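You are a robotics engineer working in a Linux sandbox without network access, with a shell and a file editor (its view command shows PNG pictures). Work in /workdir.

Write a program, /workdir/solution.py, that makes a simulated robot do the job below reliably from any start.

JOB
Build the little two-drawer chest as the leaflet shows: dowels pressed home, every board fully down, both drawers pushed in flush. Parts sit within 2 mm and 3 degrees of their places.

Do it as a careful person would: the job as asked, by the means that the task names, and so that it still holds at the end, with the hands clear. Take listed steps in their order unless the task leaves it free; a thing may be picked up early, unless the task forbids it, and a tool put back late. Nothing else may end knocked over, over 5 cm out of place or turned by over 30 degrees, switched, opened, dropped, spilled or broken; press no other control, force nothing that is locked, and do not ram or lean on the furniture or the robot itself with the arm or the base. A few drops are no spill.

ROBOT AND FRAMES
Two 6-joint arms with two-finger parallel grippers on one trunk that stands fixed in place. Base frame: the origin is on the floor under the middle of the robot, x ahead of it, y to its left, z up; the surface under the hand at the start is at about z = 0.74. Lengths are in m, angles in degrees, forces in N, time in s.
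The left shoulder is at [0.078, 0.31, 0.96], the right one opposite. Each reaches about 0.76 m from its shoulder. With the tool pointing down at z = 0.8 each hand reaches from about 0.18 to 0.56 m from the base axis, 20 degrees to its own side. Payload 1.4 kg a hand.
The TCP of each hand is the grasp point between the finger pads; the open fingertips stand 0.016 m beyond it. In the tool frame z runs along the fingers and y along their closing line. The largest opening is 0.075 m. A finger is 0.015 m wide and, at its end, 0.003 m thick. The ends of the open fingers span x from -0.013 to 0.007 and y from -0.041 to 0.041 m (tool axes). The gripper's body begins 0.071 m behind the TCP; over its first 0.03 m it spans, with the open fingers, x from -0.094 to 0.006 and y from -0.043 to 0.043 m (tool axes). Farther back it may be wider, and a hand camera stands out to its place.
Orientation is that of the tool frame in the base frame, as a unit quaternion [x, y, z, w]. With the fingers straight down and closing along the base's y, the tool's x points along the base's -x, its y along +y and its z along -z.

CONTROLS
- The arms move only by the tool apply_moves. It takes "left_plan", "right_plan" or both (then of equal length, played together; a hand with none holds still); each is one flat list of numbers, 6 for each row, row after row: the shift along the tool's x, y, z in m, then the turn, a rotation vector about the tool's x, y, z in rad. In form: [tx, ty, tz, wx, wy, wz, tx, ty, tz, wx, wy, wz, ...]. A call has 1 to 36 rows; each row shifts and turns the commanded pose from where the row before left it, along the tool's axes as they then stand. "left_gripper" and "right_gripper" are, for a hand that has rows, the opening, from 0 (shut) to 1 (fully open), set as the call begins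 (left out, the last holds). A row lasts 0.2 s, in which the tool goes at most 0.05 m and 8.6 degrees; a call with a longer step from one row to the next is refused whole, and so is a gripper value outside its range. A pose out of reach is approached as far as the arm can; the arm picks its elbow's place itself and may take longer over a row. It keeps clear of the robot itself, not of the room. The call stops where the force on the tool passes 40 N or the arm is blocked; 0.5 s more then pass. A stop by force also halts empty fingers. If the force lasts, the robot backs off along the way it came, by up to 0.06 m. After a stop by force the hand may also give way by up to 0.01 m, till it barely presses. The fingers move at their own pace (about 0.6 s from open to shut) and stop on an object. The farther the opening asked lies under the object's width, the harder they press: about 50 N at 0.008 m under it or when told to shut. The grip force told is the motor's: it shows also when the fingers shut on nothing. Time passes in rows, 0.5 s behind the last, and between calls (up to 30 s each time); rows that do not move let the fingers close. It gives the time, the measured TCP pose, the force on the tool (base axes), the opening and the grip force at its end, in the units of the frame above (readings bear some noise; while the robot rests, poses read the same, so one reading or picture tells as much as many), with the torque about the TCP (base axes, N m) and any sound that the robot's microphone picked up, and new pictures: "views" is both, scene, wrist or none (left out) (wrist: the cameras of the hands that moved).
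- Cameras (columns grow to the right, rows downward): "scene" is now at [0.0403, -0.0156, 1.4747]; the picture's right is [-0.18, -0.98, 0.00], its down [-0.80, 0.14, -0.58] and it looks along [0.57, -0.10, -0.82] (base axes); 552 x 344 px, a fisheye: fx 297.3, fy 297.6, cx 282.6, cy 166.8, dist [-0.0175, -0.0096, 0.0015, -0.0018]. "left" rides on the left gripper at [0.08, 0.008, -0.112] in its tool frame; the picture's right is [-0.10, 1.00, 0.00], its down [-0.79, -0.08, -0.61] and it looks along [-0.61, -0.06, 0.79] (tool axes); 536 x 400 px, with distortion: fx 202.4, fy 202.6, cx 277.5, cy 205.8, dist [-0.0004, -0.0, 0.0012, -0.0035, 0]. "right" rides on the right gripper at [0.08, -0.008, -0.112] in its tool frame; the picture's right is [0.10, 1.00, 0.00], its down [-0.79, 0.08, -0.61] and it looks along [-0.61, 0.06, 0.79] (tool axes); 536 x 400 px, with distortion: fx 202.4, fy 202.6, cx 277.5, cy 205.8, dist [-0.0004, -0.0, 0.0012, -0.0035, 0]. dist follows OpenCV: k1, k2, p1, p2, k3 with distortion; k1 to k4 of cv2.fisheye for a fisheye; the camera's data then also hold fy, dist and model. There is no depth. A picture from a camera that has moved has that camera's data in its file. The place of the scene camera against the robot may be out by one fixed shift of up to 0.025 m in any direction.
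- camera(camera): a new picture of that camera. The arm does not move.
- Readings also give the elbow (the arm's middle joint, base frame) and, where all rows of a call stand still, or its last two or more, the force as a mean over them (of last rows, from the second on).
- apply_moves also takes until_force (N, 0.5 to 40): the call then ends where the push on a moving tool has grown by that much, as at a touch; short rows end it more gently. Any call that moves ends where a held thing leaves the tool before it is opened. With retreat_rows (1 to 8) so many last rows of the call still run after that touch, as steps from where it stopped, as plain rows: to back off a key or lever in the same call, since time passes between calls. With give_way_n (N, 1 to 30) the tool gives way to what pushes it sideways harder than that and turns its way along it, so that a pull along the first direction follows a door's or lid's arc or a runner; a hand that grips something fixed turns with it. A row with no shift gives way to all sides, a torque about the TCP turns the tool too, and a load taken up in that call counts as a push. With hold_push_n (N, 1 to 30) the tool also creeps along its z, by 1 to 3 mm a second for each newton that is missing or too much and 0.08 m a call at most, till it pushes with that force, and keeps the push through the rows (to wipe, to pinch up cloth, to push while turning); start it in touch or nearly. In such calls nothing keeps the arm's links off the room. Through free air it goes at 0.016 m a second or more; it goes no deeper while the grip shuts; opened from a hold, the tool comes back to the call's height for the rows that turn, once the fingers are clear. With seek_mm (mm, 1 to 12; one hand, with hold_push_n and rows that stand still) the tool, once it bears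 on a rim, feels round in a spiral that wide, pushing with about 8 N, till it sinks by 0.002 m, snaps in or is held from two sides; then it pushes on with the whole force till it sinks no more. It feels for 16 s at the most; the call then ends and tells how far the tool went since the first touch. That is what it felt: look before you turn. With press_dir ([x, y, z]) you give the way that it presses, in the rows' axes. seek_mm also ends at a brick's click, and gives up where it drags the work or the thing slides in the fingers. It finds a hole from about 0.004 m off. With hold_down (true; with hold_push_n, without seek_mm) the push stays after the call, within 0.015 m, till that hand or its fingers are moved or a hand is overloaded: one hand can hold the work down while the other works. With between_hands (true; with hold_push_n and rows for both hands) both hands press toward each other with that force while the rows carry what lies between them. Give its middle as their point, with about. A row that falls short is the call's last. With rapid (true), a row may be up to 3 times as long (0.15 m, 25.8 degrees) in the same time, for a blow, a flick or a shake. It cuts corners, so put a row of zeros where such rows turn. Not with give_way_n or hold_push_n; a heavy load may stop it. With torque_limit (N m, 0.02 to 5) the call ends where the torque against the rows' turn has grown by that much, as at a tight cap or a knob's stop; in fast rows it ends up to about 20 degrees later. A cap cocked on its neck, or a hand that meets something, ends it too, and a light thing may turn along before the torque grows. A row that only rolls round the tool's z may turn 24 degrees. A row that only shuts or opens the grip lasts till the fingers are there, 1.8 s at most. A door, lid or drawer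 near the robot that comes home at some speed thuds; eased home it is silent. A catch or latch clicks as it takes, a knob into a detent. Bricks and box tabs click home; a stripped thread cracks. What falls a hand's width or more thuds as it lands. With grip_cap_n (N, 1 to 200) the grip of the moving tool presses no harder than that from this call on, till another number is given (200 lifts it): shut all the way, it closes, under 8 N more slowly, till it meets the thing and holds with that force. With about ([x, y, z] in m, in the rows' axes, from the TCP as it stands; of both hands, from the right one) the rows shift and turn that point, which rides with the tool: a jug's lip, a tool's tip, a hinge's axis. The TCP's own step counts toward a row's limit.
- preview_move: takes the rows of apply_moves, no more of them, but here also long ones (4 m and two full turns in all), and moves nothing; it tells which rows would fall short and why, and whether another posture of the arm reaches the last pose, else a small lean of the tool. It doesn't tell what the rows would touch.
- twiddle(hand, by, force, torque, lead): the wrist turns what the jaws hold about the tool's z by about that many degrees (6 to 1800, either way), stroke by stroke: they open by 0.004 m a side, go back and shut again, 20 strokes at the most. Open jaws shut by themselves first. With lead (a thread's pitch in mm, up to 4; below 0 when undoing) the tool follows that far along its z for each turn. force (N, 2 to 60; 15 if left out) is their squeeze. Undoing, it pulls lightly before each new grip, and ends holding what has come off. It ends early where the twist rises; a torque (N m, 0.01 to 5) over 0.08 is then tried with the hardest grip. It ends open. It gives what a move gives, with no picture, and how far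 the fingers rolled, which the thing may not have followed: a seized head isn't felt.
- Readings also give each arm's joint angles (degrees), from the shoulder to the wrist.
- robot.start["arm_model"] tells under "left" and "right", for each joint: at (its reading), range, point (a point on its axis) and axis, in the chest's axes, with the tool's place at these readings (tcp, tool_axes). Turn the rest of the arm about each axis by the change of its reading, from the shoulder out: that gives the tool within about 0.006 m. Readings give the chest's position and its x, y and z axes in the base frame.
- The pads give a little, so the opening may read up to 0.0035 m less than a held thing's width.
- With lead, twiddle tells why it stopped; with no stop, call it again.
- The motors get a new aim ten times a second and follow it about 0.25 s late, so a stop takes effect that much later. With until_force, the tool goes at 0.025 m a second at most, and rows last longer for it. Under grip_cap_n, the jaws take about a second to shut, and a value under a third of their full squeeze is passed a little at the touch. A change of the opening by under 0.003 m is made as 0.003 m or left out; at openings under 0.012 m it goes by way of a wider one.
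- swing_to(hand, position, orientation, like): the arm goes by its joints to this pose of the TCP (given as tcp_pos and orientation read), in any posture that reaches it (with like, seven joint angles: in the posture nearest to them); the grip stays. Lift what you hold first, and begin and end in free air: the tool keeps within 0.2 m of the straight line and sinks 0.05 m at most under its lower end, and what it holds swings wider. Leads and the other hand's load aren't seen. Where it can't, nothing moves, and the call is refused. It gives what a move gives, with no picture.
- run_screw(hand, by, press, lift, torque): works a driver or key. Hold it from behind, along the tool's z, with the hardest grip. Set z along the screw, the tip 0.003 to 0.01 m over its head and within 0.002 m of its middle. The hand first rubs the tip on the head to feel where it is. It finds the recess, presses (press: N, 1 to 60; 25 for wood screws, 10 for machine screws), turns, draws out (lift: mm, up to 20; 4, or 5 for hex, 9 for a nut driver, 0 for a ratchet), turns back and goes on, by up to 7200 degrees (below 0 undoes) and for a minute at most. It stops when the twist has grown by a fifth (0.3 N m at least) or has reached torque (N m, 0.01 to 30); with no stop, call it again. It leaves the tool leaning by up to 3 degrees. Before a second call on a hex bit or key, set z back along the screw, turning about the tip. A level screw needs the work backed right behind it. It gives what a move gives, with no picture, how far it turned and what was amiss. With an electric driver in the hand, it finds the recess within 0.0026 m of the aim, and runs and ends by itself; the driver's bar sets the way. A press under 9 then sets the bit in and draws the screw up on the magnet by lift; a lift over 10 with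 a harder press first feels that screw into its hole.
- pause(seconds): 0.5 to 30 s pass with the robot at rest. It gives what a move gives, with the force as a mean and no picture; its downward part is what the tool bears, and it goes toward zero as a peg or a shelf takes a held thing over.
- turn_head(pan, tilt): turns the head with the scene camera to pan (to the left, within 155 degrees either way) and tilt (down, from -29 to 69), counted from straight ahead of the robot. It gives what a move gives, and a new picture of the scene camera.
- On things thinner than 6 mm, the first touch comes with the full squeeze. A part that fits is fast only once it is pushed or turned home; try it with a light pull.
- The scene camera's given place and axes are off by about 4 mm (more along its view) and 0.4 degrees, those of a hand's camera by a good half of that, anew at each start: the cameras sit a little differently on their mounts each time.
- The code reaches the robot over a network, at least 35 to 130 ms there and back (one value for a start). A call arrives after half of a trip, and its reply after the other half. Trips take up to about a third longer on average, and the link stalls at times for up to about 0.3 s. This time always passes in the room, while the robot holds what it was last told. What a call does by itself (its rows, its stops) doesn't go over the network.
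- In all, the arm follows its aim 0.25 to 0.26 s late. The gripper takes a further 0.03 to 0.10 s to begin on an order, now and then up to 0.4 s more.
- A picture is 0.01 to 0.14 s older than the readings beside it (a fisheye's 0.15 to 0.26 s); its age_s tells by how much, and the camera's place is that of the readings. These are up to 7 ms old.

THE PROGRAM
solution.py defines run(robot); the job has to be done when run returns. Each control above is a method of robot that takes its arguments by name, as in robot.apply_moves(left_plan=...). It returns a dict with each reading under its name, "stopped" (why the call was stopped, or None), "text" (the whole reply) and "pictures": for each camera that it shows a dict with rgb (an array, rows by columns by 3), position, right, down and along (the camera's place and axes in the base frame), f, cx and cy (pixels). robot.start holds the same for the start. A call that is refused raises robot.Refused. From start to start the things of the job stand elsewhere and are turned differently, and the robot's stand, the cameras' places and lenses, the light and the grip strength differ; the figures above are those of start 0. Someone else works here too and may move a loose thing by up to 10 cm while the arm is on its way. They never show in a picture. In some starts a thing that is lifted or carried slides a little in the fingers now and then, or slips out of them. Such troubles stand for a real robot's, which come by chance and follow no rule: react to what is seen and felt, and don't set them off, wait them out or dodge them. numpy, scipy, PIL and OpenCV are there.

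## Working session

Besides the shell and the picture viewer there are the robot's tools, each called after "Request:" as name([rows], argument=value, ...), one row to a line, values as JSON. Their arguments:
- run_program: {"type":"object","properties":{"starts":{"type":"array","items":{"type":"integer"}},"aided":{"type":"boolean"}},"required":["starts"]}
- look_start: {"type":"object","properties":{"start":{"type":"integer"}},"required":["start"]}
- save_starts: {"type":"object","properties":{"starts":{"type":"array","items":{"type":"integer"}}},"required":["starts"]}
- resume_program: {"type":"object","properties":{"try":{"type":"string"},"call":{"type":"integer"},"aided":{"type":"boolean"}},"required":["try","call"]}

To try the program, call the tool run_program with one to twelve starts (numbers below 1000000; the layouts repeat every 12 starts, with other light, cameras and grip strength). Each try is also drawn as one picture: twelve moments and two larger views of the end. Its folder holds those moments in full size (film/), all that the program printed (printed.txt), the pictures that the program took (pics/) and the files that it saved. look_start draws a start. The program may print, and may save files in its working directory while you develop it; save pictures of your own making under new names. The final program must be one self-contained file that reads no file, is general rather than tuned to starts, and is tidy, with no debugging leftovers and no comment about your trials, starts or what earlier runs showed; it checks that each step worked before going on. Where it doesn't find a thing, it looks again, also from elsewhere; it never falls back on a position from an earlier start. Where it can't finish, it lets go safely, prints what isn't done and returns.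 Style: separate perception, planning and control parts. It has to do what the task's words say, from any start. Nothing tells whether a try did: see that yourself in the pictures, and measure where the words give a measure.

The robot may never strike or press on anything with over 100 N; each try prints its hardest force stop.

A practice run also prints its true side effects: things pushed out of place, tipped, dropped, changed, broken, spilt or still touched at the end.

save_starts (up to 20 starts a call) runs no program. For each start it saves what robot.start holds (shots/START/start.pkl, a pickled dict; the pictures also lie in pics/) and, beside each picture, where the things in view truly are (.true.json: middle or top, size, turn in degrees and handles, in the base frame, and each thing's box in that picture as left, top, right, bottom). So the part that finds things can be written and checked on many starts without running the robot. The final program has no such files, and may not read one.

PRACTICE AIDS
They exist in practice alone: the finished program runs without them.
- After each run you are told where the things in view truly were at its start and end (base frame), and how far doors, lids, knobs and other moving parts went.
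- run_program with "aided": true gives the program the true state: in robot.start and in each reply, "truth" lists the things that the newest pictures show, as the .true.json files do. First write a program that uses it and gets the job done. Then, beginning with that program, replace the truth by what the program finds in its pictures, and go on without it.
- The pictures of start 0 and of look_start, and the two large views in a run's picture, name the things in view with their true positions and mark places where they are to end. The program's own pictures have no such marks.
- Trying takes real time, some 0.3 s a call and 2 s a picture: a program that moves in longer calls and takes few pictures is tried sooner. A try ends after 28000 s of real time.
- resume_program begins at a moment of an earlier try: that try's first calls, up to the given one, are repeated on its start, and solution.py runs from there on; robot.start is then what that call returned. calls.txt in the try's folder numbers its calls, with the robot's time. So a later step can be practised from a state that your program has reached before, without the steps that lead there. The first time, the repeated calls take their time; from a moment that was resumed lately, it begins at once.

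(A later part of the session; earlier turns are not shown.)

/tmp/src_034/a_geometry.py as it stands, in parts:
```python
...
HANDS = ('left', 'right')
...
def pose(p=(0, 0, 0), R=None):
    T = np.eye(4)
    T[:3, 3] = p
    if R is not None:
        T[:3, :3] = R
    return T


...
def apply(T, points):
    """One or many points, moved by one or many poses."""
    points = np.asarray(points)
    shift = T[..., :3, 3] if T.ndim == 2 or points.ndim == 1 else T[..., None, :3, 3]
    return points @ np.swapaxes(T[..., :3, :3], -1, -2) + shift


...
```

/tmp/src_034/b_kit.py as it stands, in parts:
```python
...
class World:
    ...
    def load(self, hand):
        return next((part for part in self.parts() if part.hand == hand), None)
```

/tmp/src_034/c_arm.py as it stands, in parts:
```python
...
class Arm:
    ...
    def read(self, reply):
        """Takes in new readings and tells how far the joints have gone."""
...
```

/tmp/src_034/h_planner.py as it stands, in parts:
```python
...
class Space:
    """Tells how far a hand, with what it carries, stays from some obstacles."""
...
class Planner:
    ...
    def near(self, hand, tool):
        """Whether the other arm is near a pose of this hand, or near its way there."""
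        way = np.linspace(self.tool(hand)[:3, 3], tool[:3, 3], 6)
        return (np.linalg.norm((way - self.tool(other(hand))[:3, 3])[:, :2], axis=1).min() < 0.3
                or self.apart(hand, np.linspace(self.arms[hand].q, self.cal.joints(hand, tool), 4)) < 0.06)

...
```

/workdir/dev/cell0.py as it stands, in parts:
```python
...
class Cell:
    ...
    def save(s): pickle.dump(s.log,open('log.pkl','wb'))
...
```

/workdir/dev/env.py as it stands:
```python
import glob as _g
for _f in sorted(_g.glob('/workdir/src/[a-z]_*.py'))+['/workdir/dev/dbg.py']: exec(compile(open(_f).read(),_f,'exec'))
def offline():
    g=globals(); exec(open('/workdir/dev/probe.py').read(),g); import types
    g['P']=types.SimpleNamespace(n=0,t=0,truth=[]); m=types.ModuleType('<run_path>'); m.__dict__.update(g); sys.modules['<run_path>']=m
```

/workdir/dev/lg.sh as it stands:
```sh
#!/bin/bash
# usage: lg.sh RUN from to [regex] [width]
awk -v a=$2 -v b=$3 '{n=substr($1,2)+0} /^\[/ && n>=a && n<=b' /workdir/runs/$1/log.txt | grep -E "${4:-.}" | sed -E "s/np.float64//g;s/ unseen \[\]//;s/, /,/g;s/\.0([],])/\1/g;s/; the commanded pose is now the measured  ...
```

```bash
cd /workdir; cat src/c_arm.py src/g_grips.py
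```

```text
# ======================================================================================
# The arms: kinematics in the robot's base frame, and the shape of a hand
# ======================================================================================

SHOULDER = {'left': np.array([0.06, 0.3, 0.96]), 'right': np.array([0.06, -0.3, 0.96])}
SHOULDER_OUT, UPPER_ARM, FOREARM, FOREARM_BEND, WRIST = 0.0191, 0.264, 0.2531, 0.2398, 0.0748
TOOL = np.array([0.0441, 0, 0.1654])
JOINT_LOW = np.array([-120, -60, 36, -81, -80, -110]) * DEG
JOINT_HIGH = np.array([120, 105, 165, 81, 80, 110]) * DEG
STIFFNESS = np.array([350, 350, 350, 20, 20, 20.0])
STICKING = np.array([0.06, 0.28, 0.1, 0.45, 0.4, 0.38]) * DEG
FULL_OPENING = 0.075
TIP = 0.016


def chain(q, hand):
    """The joints' places and axes, and the tool's pose."""
    R1 = rot_z(q[0])
    R2, R3, R4 = R1 @ rot_y(q[1]), R1 @ rot_y(q[1] + q[2] - FOREARM_BEND), R1 @ rot_y(q[1] + q[2] + q[3])
    R6 = R4 @ rot_x(q[4]) @ rot_z(q[5])
    shoulder = SHOULDER[hand] + SHOULDER_OUT * R1[:, 0]
    elbow = shoulder + UPPER_ARM * R2[:, 2]
    wrist = elbow + FOREARM * R3[:, 2]
    hub = wrist + WRIST * R4[:, 2]
    places = np.array([SHOULDER[hand], shoulder, elbow, wrist, hub, hub])
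    axes = np.array([R1[:, 2], R1[:, 1], R1[:, 1], R1[:, 1], R4[:, 0], R6[:, 2]])
    return places, axes, pose(hub + R6 @ TOOL, R6)


def forward(q, hand):
    return chain(q, hand)[2]


def jacobian(q, hand, point=(0, 0, 0)):
    """Shift and turn (base axes) of a point of the tool for a turn of each joint."""
    places, axes, tool = chain(q, hand)
    return np.vstack([np.cross(axes, apply(tool, point) - places).T, axes.T])


def backward(T, hand):
    """Joint angles for one or many tool poses; NaN beyond the arm's length."""
    R = T[..., :3, :3]
    hub = T[..., :3, 3] - R @ TOOL - SHOULDER[hand]
    q0 = np.arctan2(hub[..., 1], hub[..., 0])
    c, s = np.cos(q0)[..., None], np.sin(q0)[..., None]
    ahead, aside = c * R[..., 0, :] + s * R[..., 1, :], c * R[..., 1, :] - s * R[..., 0, :]
    pitch = np.arctan2(ahead[..., 2], R[..., 2, 2]) % (2 * np.pi)
    out = np.hypot(hub[..., 0], hub[..., 1]) - SHOULDER_OUT - WRIST * np.sin(pitch)
    up = hub[..., 2] - WRIST * np.cos(pitch)
    cosine = (out ** 2 + up ** 2 - UPPER_ARM ** 2 - FOREARM ** 2) / (2 * UPPER_ARM * FOREARM)
    bend = np.where(np.abs(cosine) < 1, np.arccos(np.clip(cosine, -1, 1)), np.nan)
    q1 = np.arctan2(out, up) - np.arctan2(FOREARM * np.sin(bend), UPPER_ARM + FOREARM * np.cos(bend))
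    q2 = bend + FOREARM_BEND
    return np.stack([q0, q1, q2, pitch - q1 - q2, -np.arcsin(np.clip(aside[..., 2], -1, 1)),
                     np.arctan2(aside[..., 0], aside[..., 1])], axis=-1)


def read_joints(reply, hand):
    """Joint angles that agree best with the rounded readings of joints, elbow and tool."""
    angles = reply[hand + '_joint angles']
    side = -1 if hand == 'left' else 1
    q = np.array([side * angles[0], angles[1], angles[3], angles[4], side * (angles[5] - 90), side * angles[6]]) * DEG
    places, axes, tool = chain(q, hand)
    elbow = np.cross(axes, places[2] - places).T * [1, 1, 0, 0, 0, 0]
    turn = Rotation.from_quat(reply[hand + '_orientation']).as_matrix() @ tool[:3, :3].T
    J = np.vstack([np.eye(6), jacobian(q, hand), elbow[:2]])
    gap = np.r_[np.zeros(6), reply[hand + '_tcp_pos'] - tool[:3, 3], rotvec(turn), (reply[hand + '_elbow'] - places[2])[:2]]
    weight = 1 / np.r_[[0.04 * DEG] * 6, [0.06 * MM] * 3, [0.05 * DEG] * 3, [0.12 * MM] * 2]
    return q + np.linalg.lstsq(J * weight[:, None], gap * weight, rcond=None)[0]


def joint_room(q):
    """How far the nearest joint is from its limit; negative if beyond it or out of reach."""
    return np.nan_to_num(np.minimum(q - JOINT_LOW, JOINT_HIGH - q), nan=-1.0).min(axis=-1)


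def skeleton(q, hand):
    """Points along an arm's two long links, and then along its wrist and hand."""
    places, _, tool = chain(q, hand)
    joints = np.vstack([places[1:5], apply(tool, [[-0.044, 0, -0.04]])])
    return np.vstack([np.linspace(joints[:-1], joints[1:], 6, axis=1).reshape(-1, 3), apply(tool, [[0.07, 0, -0.125]])])


def elbow_room(one, another):
    """How much more room than they need two skeletons, up to their hands, leave for the other arm; an elbow needs the most."""
    gaps = np.linalg.norm(one[:, None] - another, axis=2)
    gaps = np.minimum(gaps, gaps.T).min(axis=1)
    return min(gaps[:18].min() - 0.13, gaps[5] - 0.185)


def tool_axes(azimuth, tilt, roll=0.0):
    """Fingers down, tilted forward toward the azimuth with the camera underneath, then rolled."""
    return rot_z(azimuth) @ rot_y(-tilt) @ np.diag([-1.0, 1, -1]) @ rot_z(roll)


# Along a finger, in millimetres: z in the tool frame, x of its back edge, its thickness.
FINGER = np.array([(16, -6, 3), (12, -10, 3.7), (8, -13.5, 4.5), (0, -20.5, 6.2), (-10, -30, 9.5), (-20, -41, 12.5),
                   (-32, -58, 16), (-42, -80, 19), (-54, -94, 23), (-68, -94, 25)])
FINGER_FRONT = 6
HAND_BOXES = [(-94, 7, -44, 44, -101, -68, BLACK), (-76, -12, -32, 32, -200, -101, BLACK),
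              (-12, 70, -10, 10, -134, -122, BLACK), (66, 100, -22, 22, -138, -114, BLACK), (72, 92, -22, 22, -114, -104, BLACK)]


def hand_boxes(width):
    """Boxes round a hand that is open this wide."""
    half = width / MM / 2
    boxes = list(HAND_BOXES)
    for (z1, front, thin), (z0, back, thick) in zip(FINGER[:-1], FINGER[1:]):
        outer, edge = half + (thin + thick) / 2, (front + back) / 2
        boxes += [(edge, FINGER_FRONT, low, high, z0, z1, BLACK) for low, high in ((half, outer), (-outer, -half))]
    return boxes


def make_hand(hand, width, at):
    part = Part(hand + ' hand', hand_boxes(width), at=at, edges=False)
    part.hand = hand
    return part


def make_fingertips(width, at):
    """The ends of both fingers, as their camera sees them."""
    half = width / MM / 2 + 0.4
    corners = np.array([(x, half + y, z) for z, back, thick in ((16, -5.5, 2.75), (2, -18.5, 5.5))
                        for x in (back, 5.2) for y in (0, thick)])
    return Part('fingertips', rounds=[(corners * [1, side, 1], BLACK) for side in (1, -1)], at=at)


class Arm:
    """One arm: its readings, its command, the side of its gears' play, and the sag of its joints."""

    def __init__(self, hand, reply):
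        self.hand = hand
        self.q = self.command = read_joints(reply, hand)
        self.command_known = True
        self.sense, self.sag = np.zeros(6), np.zeros(6)
        self.read(reply)

    def read(self, reply):
        """Takes in new readings and tells how far the joints have gone."""
        before, self.q = self.q, read_joints(reply, self.hand)
        moved = self.q - before
        self.sense = np.clip(self.sense + moved / (0.12 * DEG) * (np.abs(moved) > 0.07 * DEG), -1, 1)
        lead = self.command - self.q
        self.sag = np.clip(self.sag, lead - 1.3 * STICKING, lead + 1.3 * STICKING)
        self.width, self.force = reply[self.hand + '_width'], reply[self.hand + '_wrist_force']
        self.gripping = self.width > 0.001 and reply[self.hand + '_grasp_force'] > 5
        return np.linalg.norm(moved)


# ======================================================================================
# Planning: ways to hold the parts
# ======================================================================================

TIP_CORNERS = np.array([[FINGER_FRONT, 0, 16], [FINGER[0, 1], 0, 16]]) * MM
TIP_MIDDLE = TIP_CORNERS.mean(axis=0)
FLIP = pose(R=rot_x(np.pi))
DOWEL_END = np.array([0, 0, 0.015])
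PAD_DEPTH = 0.0033
NUDGE = 0.025
FINGER_TAPER = 11.3 * DEG
# For each tilt of the hand, the middle and the half length of the pad's stretch that meets a lying dowel.
PAD_CHORD = np.array([(-28, -8, 8), (-15, -2.9, 8.6), (0, -1.7, 7.6), (15, 0.4, 6.3), (30, 3.8, 3.8), (45, 6, 3.3)])


class Grips:
    """Tool poses in some part's frame, with their merits, the hand's opening and the width to be held."""

    def __init__(self, opening, options, width=0.0):
        self.opening, self.options, self.width = opening, options, width
        self.tools = np.reshape([tool for tool, _ in options], (-1, 4, 4))
        self.merits = np.array([merit for _, merit in options])

    def __add__(self, more):
        return Grips(self.opening, self.options + more.options, self.width)

    def only(self, wanted):
        return Grips(self.opening, list(itertools.compress(self.options, wanted)), self.width)


def tips_at(point, R, x, opening=0.0):
    """The tool pose with this x of the fingertips over a point and their lowest corner level with it."""
    over = R @ [x, 0, TIP]
    lowest = (TIP_CORNERS @ R[2]).min() - abs(R[2, 1]) * (opening / 2 + FINGER[0, 2] * MM)
    return pose(point - np.r_[over[:2], lowest], R)


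def axial_grip(lean, overlap):
    """Pose in the tool frame of a dowel that is held by so much of its length, with its z pointing out."""
    R = rot_y(lean)
    pad = TIP_MIDDLE - [0.002, 0, 0.007]
    return pose(pad + R[:, 2] * (((TIP_CORNERS - pad) @ R[:, 2]).max() + DOWEL_END[2] - overlap), R)


def spun(T, count=24):
    """A pose turned about its own z by equal steps."""
    return np.array([T @ pose(R=rot_z(a)) for a in np.linspace(0, 2 * np.pi, count, endpoint=False)])


def stands(dowel):
    return abs(dowel.pose[2, 2]) > 0.8


def standing_grips(point, overlap, leans):
    """Ways to hold a dowel by its upper end while it stands with its middle at a point; the first lean is the best."""
    return Grips(0.02, [(tool, -abs(lean - leans[0]) / 5) for lean in leans
                        for tool in spun(pose(point) @ FLIP) @ inverse(axial_grip(lean * DEG, overlap))])


def free_end_grips(place):
    """Ways to take a lying dowel that leave one of its ends free."""
    middle, axis = place[:3, 3], place[:3, 2]
    turns = [(way, tilt, tool_axes(np.arctan2(way[1], way[0]), tilt * DEG)) for way in (axis, -axis) for tilt in (0, 8, 16)]
    return Grips(0.018, [(tips_at(middle + 0.0045 * way - [0, 0, PAD_DEPTH], R, FINGER_FRONT * MM), -abs(tilt - 5) / 20)
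                         for way, tilt, R in turns])


def plumb(tool, grip, foot):
    """The tool pose near a given one at which the held dowel stands upright with its foot at a point."""
    axis = tool[:3, :3] @ grip[:3, 2]
    turn = np.cross(axis, [0, 0, -1])
    R = rot_about(turn / np.sinc(np.arccos(np.clip(-axis[2], -1, 1)) / np.pi)) @ tool[:3, :3]
    return pose(foot - R @ apply(grip, DOWEL_END), R)


def clamped(grip, lengthwise):
    """A dowel's pose in the tool frame once the shut fingers have drawn it in line, with z toward its free end."""
    axis = np.array([0.0, 1, 0]) if lengthwise else unit(grip[:3, 2] * [1, 0, 1])
    middle = grip[:3, 3] * [1, 0, 1]
    axis = axis if axis @ (middle - TIP_MIDDLE + [0.002, 0, 0.004]) >= 0 else -axis
    across = np.array([1.0, 0, 0]) if lengthwise else np.array([axis[2], 0, -axis[0]])
    return pose(middle, np.c_[across, np.cross(axis, across), axis])


def squeeze_grip(dowel, settings):
    """Any closing of the fingers on a lying dowel: its tool poses, opening, tolerance and merit.

    The settings are the azimuth, tilt and lean of the hand, the dowel's offsets along and across
    the pads, and the spare opening.
    """
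    azimuth, tilt, lean, along, across, spare = settings
    R = rot_z(azimuth) @ rot_x(lean) @ tool_axes(0, tilt)
    axis = np.abs(dowel.pose[:3, 2] @ rot_z(azimuth))
    skew = np.arctan2(axis[1], axis[0])
    opening = 0.008 * axis[0] + 0.029 * axis[1] + spare
    middle, half = (np.interp(tilt / DEG, PAD_CHORD[:, 0], PAD_CHORD[:, i]) * MM for i in (1, 2))
    point = dowel.pose[:3, 3] + rot_z(azimuth) @ [along, across, -PAD_DEPTH]
    tolerance = min(spare / 2 - abs(across) + 0.001, half - abs(along) + 0.001 + 0.008 * axis[0] ** 2)
    shallow = abs(np.sin(lean)) * (opening / 2 + 0.003 + 0.015 * axis[1])
    merit = -np.interp(skew / DEG, [0, 25, 50, 70, 90], [0, 0.4, 2, 1.5, 0.2]) - abs(tilt) - (shallow / 0.0014) ** 2
    return [tips_at(point, R, middle, opening)], opening, tolerance, merit - abs(along) / 0.012


def nudge_stroke(dowel, azimuth, tilt, roll, aside):
    """The poses between which the straight edge of the shut fingers pushes a lying dowel."""
    R = tool_axes(azimuth, tilt, roll)
    way = unit(R[:, 0] * [1, 1, 0])
    start = dowel.pose[:3, 3] - way * (0.01 + 0.012 * abs(dowel.pose[:3, 2] @ way)) + aside * np.cross(UP, way)
    behind = 0.005 * np.sin(tilt) * R[:, 2] * [1, 1, 0]
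    tool = tips_at(start + behind - [0, 0, 0.003], R, FINGER_FRONT * MM)
    return np.array([tool, shifted(tool, (NUDGE + 0.006) * way)])


def rake_stroke(dowel, azimuth, tilt, side):
    """The poses between which the shut fingers, laid flat over a lying dowel, drag it back.

    A dowel that lies across the stroke rolls toward the tips, so the stroke ends before it gets there.
    """
    R, outward = tool_axes(azimuth, tilt, side * 90 * DEG), rot_z(azimuth)[:, 0]
    skew = np.arccos(abs(dowel.pose[:3, 2] @ outward))
    crest = dowel.pose[:3, 3] + 0.0036 * UP + outward * (0.0016 + np.cos(skew) * min(0.013, 0.007 / np.sin(skew + 1e-6)))
    overhang = 0.0058 / np.cos(tilt + FINGER_TAPER)
    flat = [-0.002, -np.sign(R[2, 1]) * (FINGER[0, 2] * MM + FINGER_TAPER * overhang), TIP - overhang]
    tool = pose(crest - R @ flat, R)
    return np.array([tool, shifted(tool, -outward * (1.9 * (overhang - 0.004) + 0.014 * np.cos(skew) ** 4))])


def wall_grips(start, end, depth, width, tilts=(-24, -12, 0, 12, 20, 28, 36), leans=(0,), spacing=12.5):
    """Ways to take a wall from above, between two points of its upper edge, the middle being best; all lengths in millimetres."""
    length = np.linalg.norm(np.subtract(end, start))
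    start, end = np.array(start) * MM, np.array(end) * MM
    options = []
    for way, tilt, lean in itertools.product((end - start, start - end), tilts, leans):
        R = rot_z(np.arctan2(way[1], way[0])) @ rot_x(lean * DEG) @ tool_axes(0, tilt * DEG)
        for share in np.linspace(0, 1, 2 * int(length / spacing / 2) + 1):
            point = start + share * (end - start) - [0, 0, depth * MM]
            options.append((pose(point - R @ TIP_MIDDLE, R), -abs(tilt - 8) / 20 - abs(lean) / 2 - abs(share - 0.5) * length / 40))
    return Grips((width + 11) * MM, options, width * MM)


def touches(point, way, tilts=(0, 10, 20, 30)):
    """Ways to put the tips of the shut fingers to a point, for pushing along a direction."""
    turns = [tool_axes(azimuth * DEG, tilt * DEG, roll * DEG)
             for azimuth in range(-90, 91, 15) for tilt in tilts for roll in (-90, -45, 0, 45, 90)]
    return Grips(0.0, [(pose(point - R @ TIP_MIDDLE - way * np.abs(R[:, 0] @ way) * 0.006, R), 8 * (R[:, 2] @ way - 1)) for R in turns])


def front_touches(point):
    """Ways to lay the broad end of the shut fingers across a point of the chest's front."""
    turns = [(tool_axes(0, tilt * DEG, roll * DEG), tilt) for tilt in (22, 28, 34, 40, 46) for roll in (-90, 90)]
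    edges = [TIP_MIDDLE + [0, np.sign(R[0, 1]) * FINGER[0, 2] * MM, 0] for R, _ in turns]
    return Grips(0.0, [(pose(point - R @ edge, R), -abs(tilt - 30) / 20) for (R, tilt), edge in zip(turns, edges)])


UPRIGHT_GRIPS = wall_grips((-31, 0, 75), (19, 0, 75), 20, 15)
BACK_GRIPS = wall_grips((-100, 0, 73), (100, 0, 73), 18, 3, tilts=(-12, 0, 12, 20, 28, 34, 40))
TOP_GRIPS = wall_grips((61.5, -60, 40), (61.5, 60, 40), 20, 12)
FRONT_GRIPS = wall_grips((4, -25, 73), (4, 25, 73), 18, 8)
DRAWER_GRIPS = (FRONT_GRIPS + wall_grips((116.2, -25, 63), (116.2, 25, 63), 18, 5)
                + wall_grips((35, -52.6, 63), (85, -52.6, 63), 18, 5) + wall_grips((35, 52.6, 63), (85, 52.6, 63), 18, 5))
KNOB_GRIPS = wall_grips((-18, 0, 47), (-17, 0, 47), 11, 17, tilts=(28, 36, 44, 52))
# What each hand can take hold of to slide the work board: the dowel holder, and the pairs of clips.
HANDLES = {'right': [wall_grips((-105, HOLDER_Y, 11.3), (105, HOLDER_Y, 11.3), 8, 30, tilts=(0, 10, 20, 30), leans=(0, -7, 7))],
           'left': [wall_grips((side * x - 5, y, 16), (side * x + 5, y, 16), 7, 2 * half + 12, tilts=(0, 6, 12, 16, 20, 24), spacing=5)
                    for y, x, half in RACKS for side in (-1, 1)]}
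```

```bash
cd /workdir; grep -n "== slid\|next_stop" runs/034_start120/log.txt | cut -c1-200 | head -20; dev/lg.sh 034_start120 960 1012 'TROUBLE|!|fingers|next|settle' 230; cat > /tmp/q.py <<'E'
import pickle,sys,numpy as np
L=pickle.load(open('/workdir/runs/034_start120/log.pkl','rb'))
print(len(L))
for i,(n,a,r) in enumerate(L):
    if any('out of reach' in k for k in r): print(i,r['right_tcp_pos'],r['right_orientation'],r['right_joint angles'],r['right_elbow'],r['left_tcp_pos'],[v for k,v in r.items() if 'out of reach' in k])
E
python3 /tmp/q.py; grep -h "robot's body" runs/*/log.txt | cut -c1-220 | head -20; grep -l "robot's body" runs/*/log.txt
```

```text
11:[24 63s] next_stop [405.0, 13.2] [405.0, 13.2] [np.float64(-0.7), np.float64(-0.0)]
12:[24 63s] next_stop [405.0, 13.2] [405.0, 13.2] [np.float64(-0.7), np.float64(-0.0)]
39:[61 130s] == slid [405.0, 13.2] [412.3, 11.8] ([416.0, 13.0, 749.0], [0.0, 0.0, 0.0])
40:[61 130s] next_stop [405.0, 13.2] False [np.float64(-0.2), np.float64(-0.0)]
385:[562 1121s] next_stop [351.3, 13.2] [351.3, 13.2] [np.float64(-0.2), np.float64(-0.0)]
386:[562 1121s] next_stop [351.3, 13.2] [351.3, 13.2] [np.float64(-0.2), np.float64(-0.0)]
407:[592 1178s] == slid [351.3, 13.2] [357.9, 13.0] ([363.0, 15.0, 749.0], [0.0, 0.0, 0.0])
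408:[592 1178s] next_stop [351.3, 13.2] False [np.float64(-0.2), np.float64(-0.0)]
479:[677 1351s] next_stop [351.3, 13.2] False [np.float64(-0.0), np.float64(-1.8)]
671:[934 1920s] next_stop [531.3, 13.2] [531.3, 13.2] [np.float64(-0.0), np.float64(-1.3)]
672:[934 1920s] next_stop [531.3, 13.2] [531.3, 13.2] [np.float64(-0.0), np.float64(-1.3)]
692:[970 1974s] next_stop [531.3, 13.2] [531.3, 13.2] [np.float64(-0.0), np.float64(-1.3)]
693:[970 1974s] next_stop [531.3, 13.2] [531.3, 13.2] [np.float64(-0.0), np.float64(-1.3)]
705:[986 1998s] next_stop [531.3, 13.2] [531.3, 13.2] [np.float64(-0.0), np.float64(-1.3)]
706:[986 1998s] next_stop [531.3, 13.2] [531.3, 13.2] [np.float64(-0.0), np.float64(-1.3)]
718:[1002 2022s] next_stop [531.3, 13.2] [531.3, 13.2] [np.float64(-0.0), np.float64(-1.3)]
719:[1002 2022s] next_stop [531.3, 13.2] [531.3, 13.2] [np.float64(-0.0), np.float64(-1.3)]
737:    self.persist(lambda: self.bench.slide_board(self.next_stop(goal, least)), lambda: self.next_stop(goal, least) is None, 3, 6)
743:    self.persist(lambda: self.bench.slide_board(self.next_stop(goal, least)), lambda: self.next_stop(goal, least) is None, 3, 6)
961 settle r [0.1,-0.7,4.4]
963   ! {'right hand out of reach,approached as far as the arm can': "row 1 (row 1: the arm would meet the robot's body; short by 0.003 m and 0.0 degrees)"}
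963 TROUBLE right hand out of reach,approached as far as the arm can
966 fingers l 38.6 38.4 tip [-39.7,232.5,8.2]
970 next_stop [531.3,13.2] [531.3,13.2] [(-0.0),(-1.3)]
970 next_stop [531.3,13.2] [531.3,13.2] [(-0.0),(-1.3)]
972 settle l [0,-1.3,0]
973 settle l [-0.4,0.1,-1.2]
976 fingers l 0.0 28.6 tip [-39.7,185.2,8.9]
978 settle r [-0.1,-0.6,-0.1]
979   ! {'right hand out of reach,approached as far as the arm can': "row 6 (row 6: the arm would meet the robot's body; short by 0.004 m and 0.0 degrees)"}
979 TROUBLE right hand out of reach,approached as far as the arm can
982 fingers l 38.6 38.4 tip [-39.8,184.9,9]
986 next_stop [531.3,13.2] [531.3,13.2] [(-0.0),(-1.3)]
986 next_stop [531.3,13.2] [531.3,13.2] [(-0.0),(-1.3)]
988 settle l [-1.3,-0,-0.6]
989 settle l [-0.2,0.8,0.1]
992 fingers l 0.0 28.6 tip [-39.6,185.3,7.7]
994 settle r [0.3,0.2,0.2]
995   ! {'right hand out of reach,approached as far as the arm can': "row 6 (row 6: the arm would meet the robot's body; short by 0.004 m and 0.0 degrees)"}
995 TROUBLE right hand out of reach,approached as far as the arm can
998 fingers l 38.6 38.4 tip [-39.7,185,7.8]
1002 next_stop [531.3,13.2] [531.3,13.2] [(-0.0),(-1.3)]
1002 next_stop [531.3,13.2] [531.3,13.2] [(-0.0),(-1.3)]
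1004 settle l [-1.2,-0.3,0.1]
1006 settle l [0.5,0.2,-0.8]
1009 fingers l 0.0 28.6 tip [-42.6,185,7.6]
1011 settle r [-1.3,-1,-0.9]
1012   ! {'right hand out of reach,approached as far as the arm can': "row 6 (row 6: the arm would meet the robot's body; short by 0.004 m and 0.0 degrees)"}
1012 TROUBLE right hand out of reach,approached as far as the arm can
1013
963 [0.3039, -0.1551, 0.7921] [-0.005, 0.977, 0.001, 0.212] [33.9, 10.1, 0.0, 142.3, 6.9, 103.2, 30.9] [0.115, -0.263, 1.22] [0.3257, 0.244, 0.7726] ["row 1 (row 1: the arm would meet the robot's body; short by 0.003 m and 0.0 degrees)"]
979 [0.3017, -0.1534, 0.7927] [-0.008, 0.978, 0.0, 0.207] [34.4, 10.1, 0.0, 141.8, 7.9, 103.1, 31.1] [0.1149, -0.2621, 1.2199] [0.3258, 0.1965, 0.7734] ["row 6 (row 6: the arm would meet the robot's body; short by 0.004 m and 0.0 degrees)"]
995 [0.301, -0.1549, 0.7926] [-0.008, 0.978, 0.001, 0.208] [34.1, 9.7, 0.0, 142.4, 7.5, 102.9, 30.8] [0.113, -0.264, 1.2201] [0.3256, 0.1954, 0.7724] ["row 6 (row 6: the arm would meet the robot's body; short by 0.004 m and 0.0 degrees)"]
1012 [0.301, -0.1538, 0.7927] [-0.009, 0.978, 0.001, 0.208] [34.3, 9.8, 0.0, 142.2, 7.6, 102.9, 31.0] [0.1138, -0.2629, 1.2198] [0.3232, 0.1953, 0.7726] ["row 6 (row 6: the arm would meet the robot's body; short by 0.004 m and 0.0 degrees)"]
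[41 102s]   ! {'left hand out of reach, approached as far as the arm can': "row 2 (row 2: the arm would meet the robot's body; short by 0.004 m and 0.0 degrees)"}
[47 111s]   ! {'left hand out of reach, approached as far as the arm can': "row 3 (row 3: the arm would meet the robot's body; short by 0.006 m and 0.0 degrees)"}
[43 107s]   ! {'left hand out of reach, approached as far as the arm can': "row 2 (row 2: the arm would meet the robot's body; short by 0.005 m and 0.0 degrees)"}
[41 98s]   ! {'left hand out of reach, approached as far as the arm can': "row 5 (row 5: the arm would meet the robot's body; short by 0.006 m and 0.0 degrees)"}
[45 104s]   ! {'left hand out of reach, approached as far as the arm can': "row 6 (row 6: the arm would meet the robot's body; short by 0.005 m and 0.0 degrees)"}
[963 1964s]   ! {'right hand out of reach, approached as far as the arm can': "row 1 (row 1: the arm would meet the robot's body; short by 0.003 m and 0.0 degrees)"}
[979 1988s]   ! {'right hand out of reach, approached as far as the arm can': "row 6 (row 6: the arm would meet the robot's body; short by 0.004 m and 0.0 degrees)"}
[995 2012s]   ! {'right hand out of reach, approached as far as the arm can': "row 6 (row 6: the arm would meet the robot's body; short by 0.004 m and 0.0 degrees)"}
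[1012 2038s]   ! {'right hand out of reach, approached as far as the arm can': "row 6 (row 6: the arm would meet the robot's body; short by 0.004 m and 0.0 degrees)"}
runs/024_start49/log.txt
runs/024_start51/log.txt
runs/024_start54/log.txt
runs/024_start58/log.txt
runs/024_start59/log.txt
runs/034_start120/log.txt
```

```bash
cd /workdir; cat > /tmp/q.py <<'E'
import pickle,sys,glob,numpy as np
exec(open('/workdir/dev/env.py').read())
H=Space.HAND
rows=[];faults=[]
for f in sorted(glob.glob('/workdir/runs/0[23]*/log.pkl')):
    try: L=pickle.load(open(f,'rb'))
    except Exception as e: continue
    for i,(n,a,r) in enumerate(L):
        if 'right_tcp_pos' not in r: continue
        for h in HANDS:
            T=pose(r[h+'_tcp_pos'],Rotation.from_quat(r[h+'_orientation']).as_matrix())
            bad=[v for k,v in r.items() if h+' hand out of reach' in k and 'body' in str(v)]
            if T[0,3]>0.36 and not bad: continue
            P=apply(T,H); j=P[:,0].argmin()
            (faults if bad else rows).append((*P[j],*H[j],*T[:3,3],h=='left'))
            if bad: print(f[14:-8],i,h,(P[j]*1000).round(),(H[j]*1000).round(),(T[:3,3]*1000).round(),r[h+'_joint angles'])
R=np.array(rows); np.save('/tmp/near.npy',R)
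for y0 in np.arange(-0.5,0.5,0.05):
    s=R[(R[:,1]>=y0)&(R[:,1]<y0+0.05)]
    out=[]
    for z0 in (0.75,0.82,0.86,0.9,0.95,1.0):
        t=s[(s[:,2]>=z0)&(s[:,2]<z0+0.05)]
        out.append(round(t[:,0].min()*1000) if len(t) else None)
    print(round(y0,2),out)
E
python3 /tmp/q.py
```

```text
024_start49 41 left [162. 441. 870.] [ 100.   22. -138.] [300. 414. 770.] [-28.8, 16.1, 0.0, 140.2, 10.0, 78.3, -25.6]
024_start51 47 left [173. 349. 865.] [ 100.  -22. -138.] [319. 367. 776.] [-15.5, 10.9, 0.0, 146.9, 0.6, 83.9, -16.7]
024_start54 43 left [173. 260. 863.] [ 100.  -22. -138.] [319. 278. 774.] [6.3, 10.1, 0.0, 148.8, -1.0, 92.8, 2.7]
024_start58 41 left [175. 287. 861.] [ 100.   22. -138.] [327. 268. 784.] [6.4, 7.0, 0.0, 150.8, -4.4, 91.9, 9.3]
024_start59 45 left [172. 250. 862.] [ 100.  -22. -138.] [320. 270. 778.] [6.4, 8.0, 0.0, 150.9, -3.6, 91.5, 6.4]
034_start120 963 right [ 155. -135.  876.] [ 100.   22. -138.] [ 304. -155.  792.] [33.9, 10.1, 0.0, 142.3, 6.9, 103.2, 30.9]
034_start120 979 right [ 154. -133.  878.] [ 100.   22. -138.] [ 302. -153.  793.] [34.4, 10.1, 0.0, 141.8, 7.9, 103.1, 31.1]
034_start120 995 right [ 153. -135.  878.] [ 100.   22. -138.] [ 301. -155.  793.] [34.1, 9.7, 0.0, 142.4, 7.5, 102.9, 30.8]
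034_start120 1012 right [ 153. -134.  878.] [ 100.   22. -138.] [ 301. -154.  793.] [34.3, 9.8, 0.0, 142.2, 7.6, 102.9, 31.0]
-0.5 [None, None, 279, 240, 201, 231]
-0.45 [None, None, 197, 197, 181, None]
-0.4 [None, None, 281, 182, 182, 230]
-0.35 [None, None, 222, 166, 164, 185]
-0.3 [None, 192, 174, 162, 160, 196]
-0.25 [None, 175, 171, 172, 177, 182]
-0.2 [None, 197, 170, 158, 148, 171]
-0.15 [178, 179, 153, 149, 150, 173]
-0.1 [None, 176, 142, 123, 125, 148]
-0.05 [None, 165, 140, 139, 143, 166]
-0.0 [None, 196, 148, 148, 161, 159]
0.05 [None, 192, 163, 158, 162, 182]
0.1 [None, None, 163, 160, 161, 178]
0.15 [None, 207, 181, 171, 169, 193]
0.2 [None, 183, 181, 180, 180, 202]
0.25 [None, 173, 173, 163, 163, 186]
0.3 [None, 175, 165, 165, 174, 180]
0.35 [None, 189, 168, 168, 196, 203]
0.4 [None, 163, 163, 167, 164, None]
0.45 [None, 155, 155, 203, 156, None]
```

```bash
cd /workdir; cat src/m_carcass.py; grep -n "take partition" runs/034_start122/log.txt | head -3 | cut -c1-200; grep "== join" runs/034_start122/log.txt | cut -c1-250
```

```text
# ======================================================================================
# The job: partition, sides, back and top
# ======================================================================================

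# Places on the chest are given in its frame.
BACK_PLACES = [pose((0.057, 0, PLINTH_TOP * MM), rot_z(turn * DEG)) for turn in (-90, 90)]
TOP_PLACE = pose((0, 0, (PLINTH_TOP + 75) * MM))
BACK_FEET = np.array([[-0.1245, 0, 0], [0.1245, 0, 0]])
SEATED = spread(0.5, 0.5, 2, 0.6, 1, 0.25)
FAR_SIDE = {'left': -1, 'right': 1}
# Where each board can be pressed down, in its own frame.
UPRIGHT_SPOTS = [(x, 0, 0.075) for x in (-0.02, 0.008)]
BACK_SPOTS = [(x, 0, 0.073) for x in (-0.07, 0.07)]
TOP_SPOTS = [(-0.006, y, 0.015) for y in (-0.11, 0, 0.11)]


def slanted(place, hand, slide=-8.5, far=(5, 4), near=(7, 17)):
    """A pose of the back at the top of the grooves; unless told otherwise, the one from which a hand feeds it in.

    In millimetres: how far it has slid toward the end that is far from the hand, and how far
    the foot of each end is behind its groove and above the sides.
    """
    side = FAR_SIDE[hand]
    (x, z), (twist, tip) = np.add(far, near) / 2, side * np.subtract(far, near) / 249
    return pose(place[:3, 3] + np.array([x, side * slide, 75 + z]) * MM, rot_z(-twist) @ rot_x(tip) @ place[:3, :3])


class Carcass:
    """Puts up the boards of the chest."""

    def __init__(self, bench):
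        self.bench, self.survey, self.rig, self.world, self.plan = bench, bench.survey, bench.rig, bench.world, bench.plan
        self.chest, self.onward = self.world.chest, None

    def stand(self, upright):
        """Stands the partition or a side on its two dowels."""
        place = pose(np.array([0, UPRIGHTS[upright.name][2], PLINTH_TOP]) * MM)
        if not upright.hand and not upright.base:
            stages = [self.world.top.pose @ pose((-0.01, y, 0.015), rot_z(turn * DEG))
                      for y in (-0.06, -0.03, 0, 0.03, 0.06) for turn in range(-135, 136, 15)]
            self.bench.fetch(upright, UPRIGHT_GRIPS, [self.chest.pose @ raised(place, 0.012)], stages=stages)
        if upright.hand:
            self.mount(upright, place, 0.019)
        self.approve(upright, place, UPRIGHT_SPOTS)

    def fit_back(self):
        """Slides the back down the grooves of the sides."""
        back = self.world.back
        if not back.hand and not back.base:
            self.take_back(back)
        if back.hand and self.onward and back.hand != self.onward.hand:
            self.bench.pass_on(back, self.onward)
        if back.hand:
            self.thread(back, max(BACK_PLACES, key=lambda place: self.plan.ease(
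                back.hand, self.back_way(place, back.hand) @ inverse(back.grip), 0.01).sum()))
        self.approve(back, max(BACK_PLACES, key=lambda place: place[:3, 0] @ back.pose[:3, 0]), BACK_SPOTS, 0.07)

    def back_way(self, place, hand):
        return self.chest.pose @ np.array([raised(slanted(place, hand), -0.012), place])

    def take_back(self, back):
        """Takes up the back with the hand that is to fit it, or with the other one, which is to pass it on."""
        direct = best_of([self.plan.choose(hand, BACK_GRIPS, [back.pose, *self.back_way(place, hand)], [back])
                          for place in BACK_PLACES for hand in HANDS])
        first, last = self.plan.relay('left', back, BACK_GRIPS, self.back_way(BACK_PLACES[0], 'right'))
        if last and first.score / 3 + last.score - 0.5 > direct.score:
            self.onward = last
            self.bench.take(back, first)
        elif direct:
            self.onward = None
            self.bench.take(back, direct)
        else:
            raise Trouble('no hand can bring the back to its place')

    def lower(self, part, place, height, step):
        """Aims a held part at a height over its place, and tells how much higher it has stayed."""
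        self.rig.glide(part.hand, self.chest.pose @ raised(place, height) @ inverse(part.grip), step)
        return part.pose[2, 3] - place[2, 3] - height

    def thread(self, back, place):
        """Feeds the held back into the grooves and lowers it; if that fails, lifts it out again."""
        hand = back.hand
        self.bench.bring(back, self.chest.pose @ raised(slanted(place, hand), 0.012))
        self.survey.watch(back, [self.chest.pose @ place])
        try:
            self.feed_in(back, place)
            for height in (0.045, 0.025, 0.008):
                if self.lower(back, place, height, 0.004) > 0.006:
                    break
            self.rig.press(hand, 8)
        except Trouble:
            self.rig.relax(hand)
            self.bench.lift(back)
            raise
        self.leave(back, place, 0.075)

    def feed_in(self, back, place):
        """Sweeps the back's far end along its side until it slips into the groove, then the near end over the other one."""
        hand, side = back.hand, FAR_SIDE[back.hand]
        near, far = sorted(BACK_FEET, key=lambda foot: side * apply(place, foot)[1])

        def sweep(offsets, foot, force=(0, 0, 0), step=0.003):
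            self.rig.glide(hand, self.chest.pose @ slanted(place, hand, *offsets) @ inverse(back.grip), step,
                           force=self.chest.pose[:3, :3] @ force, point=apply(back.grip, foot))
            return side * apply(inverse(self.chest.pose), back.pose[:3, 3])[1]

        self.bench.hover(back, self.chest, slanted(place, hand), far, within=0.001)
        sweep((-8.5, (5, -9), (7, 4)), far)
        sweep((-3, (5, -9), (7, 4)), far, (0, side * 0.7, 0))
        if not any(sweep((slide, (-2, -9), (7, 4)), far, (-1, 0, 0), 0.001) > -0.0022 for slide in (-2, -2, -2)):
            raise Trouble('the back has not found the first groove')
        self.rig.relax(hand)
        sweep((0.5, (0, -10), (5, 4)), near)
        sweep((1, (0, -14), (5, -1.5)), near, (0, side * 0.7, 0))
        for behind in (-3, -3, 3):
            sweep((0.5, (0, -15), (behind, -2)), near, (0.4 * behind, 0, 0), 0.001)
            sweep((0, (0, -16), (0, -5)), near)
            if apply(back.pose, near)[2] < place[2, 3] + 0.0715:
                break
        self.rig.relax(hand)
        self.lower(back, place, 0.06, 0.003)
        self.chest.stir(1)
        self.bench.check_hold(back)
        if apply(back.pose, BACK_FEET)[:, 2].max() > place[2, 3] + 0.07:
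            raise Trouble('the back has not found its grooves')

    def cap(self):
        """Puts the top on the six pins."""
        top = self.world.top
        if not top.hand and not top.base:
            self.bench.fetch(top, TOP_GRIPS, [self.chest.pose @ raised(TOP_PLACE, height) for height in (0.012, 0)])
        if top.hand:
            self.mount(top, TOP_PLACE, 0.0097)
        self.approve(top, TOP_PLACE, TOP_SPOTS)

    def mount(self, part, place, pegs):
        """Lowers a held board onto pegs that stand out so far, and presses it down."""
        hand = part.hand
        self.bench.bring(part, self.chest.pose @ raised(place, pegs + 0.02))
        self.survey.watch(part, [self.chest.pose @ place])
        for _ in range(3):
            self.bench.hover(part, self.chest, raised(place, pegs + 0.0025))
            if self.lower(part, place, pegs - 0.008, 0.002) < 0.0035:
                self.rig.press(hand, 12)
                return self.leave(part, place, pegs)
            self.rig.relax(hand)
            self.rig.rise(hand, 0.008)
            self.chest.stir(0.7)
            self.bench.check_hold(part)
        raise Trouble(f'the {part.name} has not found its pegs')

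    def leave(self, part, place, guided):
        """Lets go of a board that is guided over so long a way to its place, and looks at it."""
        hand = part.hand
        self.rig.relax(hand)
        self.rig.release(hand, self.rig.arms[hand].width + 0.012)
        part.base, part.pose = self.chest, self.chest.pose @ raised(place, np.clip(part.pose[2, 3] - place[2, 3], 0, guided))
        part.doubt(SEATED)
        self.rig.rise(hand, 0.04)
        self.rig.look(hand)

    def misfit(self, part, place):
        """Measures how far a mounted board is from being fully down; infinite if it is beside its place."""
        if not any(self.survey.inspect(part) for _ in range(3)):
            part.base, part.lost = None, True
            raise Trouble(f'the {part.name} does not show on the chest')
        corners = part.shell(1.0)
        off = apply(inverse(self.chest.pose) @ part.pose, corners) - apply(place, corners)
        return off[:, 2].max() if np.abs(off[:, :2]).max() < 0.004 else np.inf

    def approve(self, part, place, spots, guided=0.007):
        """Counts a mounted board as part of the chest once it is fully down, and presses on it where it is high.

        If that does not help, it is to be taken up again.
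        """
        for attempt in range(6):
            misfit = self.misfit(part, place)
            if misfit < 0.0016:
                return self.chest.join(part, place)
            if attempt in (1, 2, 3) and misfit < guided:
                self.bench.push_down(max(apply(part.pose, spots), key=lambda spot: spot[2]), 25)
                part.pose = self.chest.pose @ place
                part.doubt(SEATED)
        part.base = None
        raise Trouble(f'the {part.name} is not fully down')
406:[579 1166s] == take partition ([0.3, 184.6, 0.1], [-0.1, -0.1, 0.2]) ([-6.0, 185.0, 42.0], 0.0, 0) left -0.2 [-9.3, 0.0, 70.7] [ 0.21  0.   -0.98]
[86 190s] == join dowel ([-41.3, -0.7, 21.2], [0.2, 0.3, 0.0]) ([44.0, 0.0, 21.0], 55.0, 4) ([85.2, 0.2, 0.3], [-0.0, 0.0, 0.0]) ([85.0, 0.0, 8.0], 0.0, 0)
[152 328s] == join dowel ([29.4, 0.3, 20.6], [-0.0, -0.1, 0.0]) ([115.0, 0.0, 21.0], 0.0, 1) ([85.3, -0.0, 0.1], [0.0, 0.1, -0.1]) ([85.0, 0.0, 8.0], 0.0, 0)
[229 480s] == join dowel ([-42.6, 127.5, 20.8], [-0.1, -0.0, 0.1]) ([43.0, 129.0, 21.0], 25.0, 2) ([86.0, 1.9, 0.2], [-0.1, 0.1, 0.4]) ([86.0, 2.0, 8.0], 0.0, 0)
[323 665s] == join dowel ([30.1, 127.1, 20.9], [0.0, -0.0, 0.1]) ([116.0, 130.0, 21.0], 70.0, 2) ([86.3, 2.5, 0.2], [-0.0, 0.2, 0.5]) ([86.0, 2.0, 8.0], 0.0, 0)
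[433 884s] == join dowel ([30.0, -127.4, 20.8], [-0.0, 0.0, -0.0]) ([117.0, -125.0, 21.0], 211.0, 0) ([85.8, 2.5, 0.5], [-0.0, -0.0, 0.4]) ([86.0, 2.0, 8.0], 0.0, 0)
[544 1098s] == join dowel ([-42.1, -127.2, 21.0], [0.0, 0.0, -0.0]) ([45.0, -126.0, 21.0], 103.0, 1) ([85.5, 2.2, 0.4], [0.1, 0.1, 0.5]) ([86.0, 2.0, 8.0], 0.0, 0)
```

```bash
cd /workdir; dev/lg.sh 034_start122 545 720 '' 230 | grep -v "settle\|vantage" | head -90
```

```text
546 DESYNC ('left',) [-0.   2.1 -3.2  0.9 -0.1  0.2]
546 wary l [59,309.5,107.5]
547 look l [(252,283)] unseen [('back',(26,10))]
550 look l [(171,209)] unseen [('back',(44,19))]
553 look l [(175,218)] unseen [('back',(51,25))]
555 fingers l 0.0 16.4 tip [80.1,322.4,8.5]
557 look r [(229,254)]
561 look r [(205,226)]
565 look r [(206,227)]
567 fingers r 0.0 29.8 tip [-0.7,-178.2,4.6]
568 both [[70.5,324.1,24.5],[-10.6,-176.7,20.4]] {'left': [1,-2,-6],'right': [10,3,-3]}
569 both [[65.8,323.7,23.9],[-18.8,-176.3,20]] {'left': [8,-1,-3],'right': [9,-2,-5]}
570 both [[50,322.9,24.6],[-36,-177.3,20.2]] {'left': [12,3,-2],'right': [10,0,-3]}
571 both [[30.5,322.1,24.8],[-55,-177.9,20.5]] {'left': [10,2,-3],'right': [15,2,-2]}
572 both [[15.4,322.8,25.2],[-71.1,-177.6,20.6]] {'left': [11,4,-4],'right': [14,2,-2]}
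573 both [[15.6,323.1,24],[-67.5,-176,20.9]] {'left': [-1,-1,-2],'right': [0,-4,0]}
574 fingers l 27.0 27.6 tip [80.8,321.9,9]
575 fingers r 41.0 40.8 tip [-0.5,-176.9,5.6]
578 look l [(191,218)]
579 look r [(219,249)]
579 == slid [350,194.7] [353.7,196] ([352,199,749],[0,0,0])
579 next_stop [350,194.7] False [(-0.2),(-0.0)]
579 == take partition ([0.3,184.6,0.1],[-0.1,-0.1,0.2]) ([-6,185,42],0,0) left -0.2 [-9.3,0,70.7] [ 0.21  0.   -0.98]
581 look l [(308,345)]
585 look l [(333,359)]
587 look l [(308,335)]
588 fingers l 0.0 14.4 tip [-6.4,184.3,55.5]
590 look l [(339,366)] ('held',(44,42),[4.9,0.4,72.2],[-0.21,-0,-0.98])
593 look l [(225,242)] ('held',(42,36),[4.4,0.7,72.6],[-0.2,-0.01,-0.98])
595 look l [(223,243),(174,180)] ('held',(76,69),[4.5,0.9,72.2],[-0.2,-0.01,-0.98])
599 look l [(229,245),(174,185)] ('held',(90,82),[4.5,1,72.1],[-0.2,-0.01,-0.98])
599 hover partition ([-0,0.2,38.2],[0.1,-0.2,-0.2]) ([79,1,81],0,0) q [-16,26,99,42,-4,-12]
600 lower partition 11.0 stays 5.8 ([1.5,0.3,33.5],[-0,-0.5,-0]) [-2,0,13]
603 look l [(230,247),(168,181)] ('held',(84,76),[5,1,71.8],[-0.21,-0.01,-0.98])
605 look l [(229,245),(174,183)] ('held',(91,86),[5.1,0.8,71.6],[-0.21,-0.01,-0.98])
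605 hover partition ([0.1,-0.1,37.6],[-0,0.2,-0.2]) ([80,1,80],0,1) q [-16,27,99,41,-3,-12]
606 lower partition 11.0 stays 5.2 ([0.9,0.6,32.9],[0.2,-0.1,-0.1]) [-1,1,19]
609 look l [(227,247),(173,188)] ('held',(90,84),[5,0.7,71.4],[-0.2,-0.01,-0.98])
613 look l [(227,245),(173,187)] ('held',(89,83),[5.1,0.7,71.3],[-0.21,-0.01,-0.98])
613 hover partition ([0.1,-0.1,39.1],[0,0.3,-0.3]) ([80,1,81],0,0) q [-15,27,98,42,-4,-12]
614 lower partition 11.0 stays 6.4 ([-0.6,0.8,34.1],[0.1,0.1,-0.2]) [1,-1,20]
617 look l [(227,245),(174,188)] ('held',(90,85),[4.6,1.2,72.1],[-0.2,-0.01,-0.98])
617 TROUBLE the partition has not found its pegs
617 == recover 
623 look l [(225,239)] ('held',(42,36),[4.5,1,72.5],[-0.2,-0.01,-0.98])
625 look l [(207,223),(190,211)] ('held',(98,88),[4.7,0.9,72.1],[-0.21,-0.01,-0.98])
627 look l [(215,227),(210,226)] ('held',(94,83),[4.8,0.9,72.1],[-0.21,-0.01,-0.98])
627 hover partition ([0.4,0.1,37.2],[-0.1,0.1,0.1]) ([80,1,80],0,0) q [-16,26,99,41,-3,-13]
628 lower partition 11.0 stays 5.8 ([-1.1,0.1,33.4],[0,0.3,0.1]) [-1,1,18]
631 look l [(213,229),(209,226)] ('held',(95,84),[4.8,0.9,71.7],[-0.2,-0.01,-0.98])
633 look l [(211,227),(215,227)] ('held',(93,86),[4.8,0.8,71.7],[-0.2,-0.01,-0.98])
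633 hover partition ([0.1,-0.1,39.6],[-0,0,0]) ([80,1,82],0,0) q [-16,26,99,42,-4,-12]
634 lower partition 11.0 stays 5.5 ([2.3,0.2,33],[0,-0.5,-0.1]) [-1,0,14]
637 look l [(210,227),(210,228)] ('held',(94,83),[4.7,0.8,71.7],[-0.2,-0.01,-0.98])
640 look l [(215,229),(217,232)] ('held',(99,89),[4.6,0.8,71.7],[-0.2,-0.01,-0.98])
640 hover partition ([0.3,0.3,38.2],[0,-0.2,-0.2]) ([80,1,81],0,0) q [-16,26,99,41,-4,-12]
641 lower partition 11.0 stays 6.7 ([-0,0.2,34.1],[-0,-0.4,-0.2]) [1,-1,19]
644 look l [(208,225),(209,230)] ('held',(94,83),[4.9,0.9,71.6],[-0.21,-0.01,-0.98])
644 TROUBLE the partition has not found its pegs
644 == recover 
650 look l [(233,243)] ('held',(44,41),[4.7,0.9,72.3],[-0.21,-0.01,-0.98])
652 look l [(185,213),(240,261)] ('held',(71,67),[5,1.1,72],[-0.21,-0.01,-0.98])
658 look l [(199,220),(228,259)] ('held',(76,69),[5,1.1,72],[-0.21,-0.01,-0.98])
663 look l [(196,220),(227,260)] ('held',(75,69),[5.1,1.1,72],[-0.21,-0.01,-0.98])
663 hover partition ([-0,-0.3,39.2],[-0.1,-0.3,-0.2]) ([79,0,82],0,1) q [-16,25,100,41,-3,-12]
664 lower partition 11.0 stays 6.5 ([-0.2,-0.8,34.1],[-0.1,-0.1,-0.3]) [-5,2,15]
667 look l [(191,220),(231,259)] ('held',(72,62),[5,1.1,72],[-0.21,-0.01,-0.98])
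670 look l [(195,222),(229,260)] ('held',(76,69),[5,1.1,71.9],[-0.21,-0.01,-0.98])
670 hover partition ([-0.7,-0.6,37.6],[0.1,0.1,-0.3]) ([79,0,80],0,0) q [-16,26,99,41,-4,-12]
671 lower partition 11.0 stays 5.6 ([-1.7,0.6,33.3],[0,0.3,-0.1]) [-1,1,17]
674 look l [(195,221),(237,260)] ('held',(73,68),[5.1,1,72],[-0.21,-0.01,-0.98])
678 look l [(195,222),(234,262)] ('held',(76,72),[5,1.1,71.9],[-0.21,-0.01,-0.98])
678 hover partition ([-0.4,0.2,37.8],[0,0,-0.2]) ([79,1,81],0,0) q [-16,26,100,41,-4,-12]
679 lower partition 11.0 stays 5.7 ([-2.2,0.6,33.4],[0.1,0.3,-0.2]) [0,0,20]
682 look l [(196,220),(235,261)] ('held',(74,69),[5,1,72],[-0.21,-0.01,-0.98])
682 TROUBLE the partition has not found its pegs
682 == recover 
688 look l [(228,242)] ('held',(43,37),[4.8,0.9,72.4],[-0.21,-0.01,-0.98])
690 look l [(224,241),(149,164)] ('held',(59,52),[5.2,1,72],[-0.21,-0.01,-0.98])
696 look l [(233,244),(152,169)] ('held',(67,62),[5.3,1,71.9],[-0.21,-0.01,-0.98])
696 hover partition ([-0.2,-0.4,38.5],[0.1,0.2,-0.1]) ([80,0,81],0,0) q [-16,26,99,41,-4,-12]
697 lower partition 11.0 stays 5.6 ([-0.9,1,33.3],[0.1,0.1,0.1]) [0,-1,18]
700 look l [(231,243),(154,171)] ('held',(65,63),[5.6,1.1,71.8],[-0.22,-0.01,-0.98])
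707 look l [(234,242),(147,169)] ('held',(65,59),[5.7,1,71.6],[-0.22,-0.01,-0.98])
707 hover partition ([-0.5,-0.6,38.3],[-0.1,0.1,-0]) ([79,0,81],0,1) q [-16,26,100,40,-4,-12]
708 lower partition 11.0 stays 6.4 ([-1.7,2.2,34.1],[-0,0.3,0.2]) [-1,0,19]
711 look l [(233,243),(155,170)] ('held',(66,62),[5.6,1,71.7],[-0.22,-0.01,-0.98])
714 look l [(234,245),(147,169)] ('held',(65,59),[5.7,0.9,71.5],[-0.22,-0.01,-0.98])
714 hover partition ([0.3,-0.2,38.2],[0.2,0,-0.3]) ([80,1,81],0,0) q [-16,26,100,40,-4,-12]
715 lower partition 11.0 stays 5.7 ([-0.8,0.3,33.4],[0.2,-0.1,-0.2]) [1,0,18]
```

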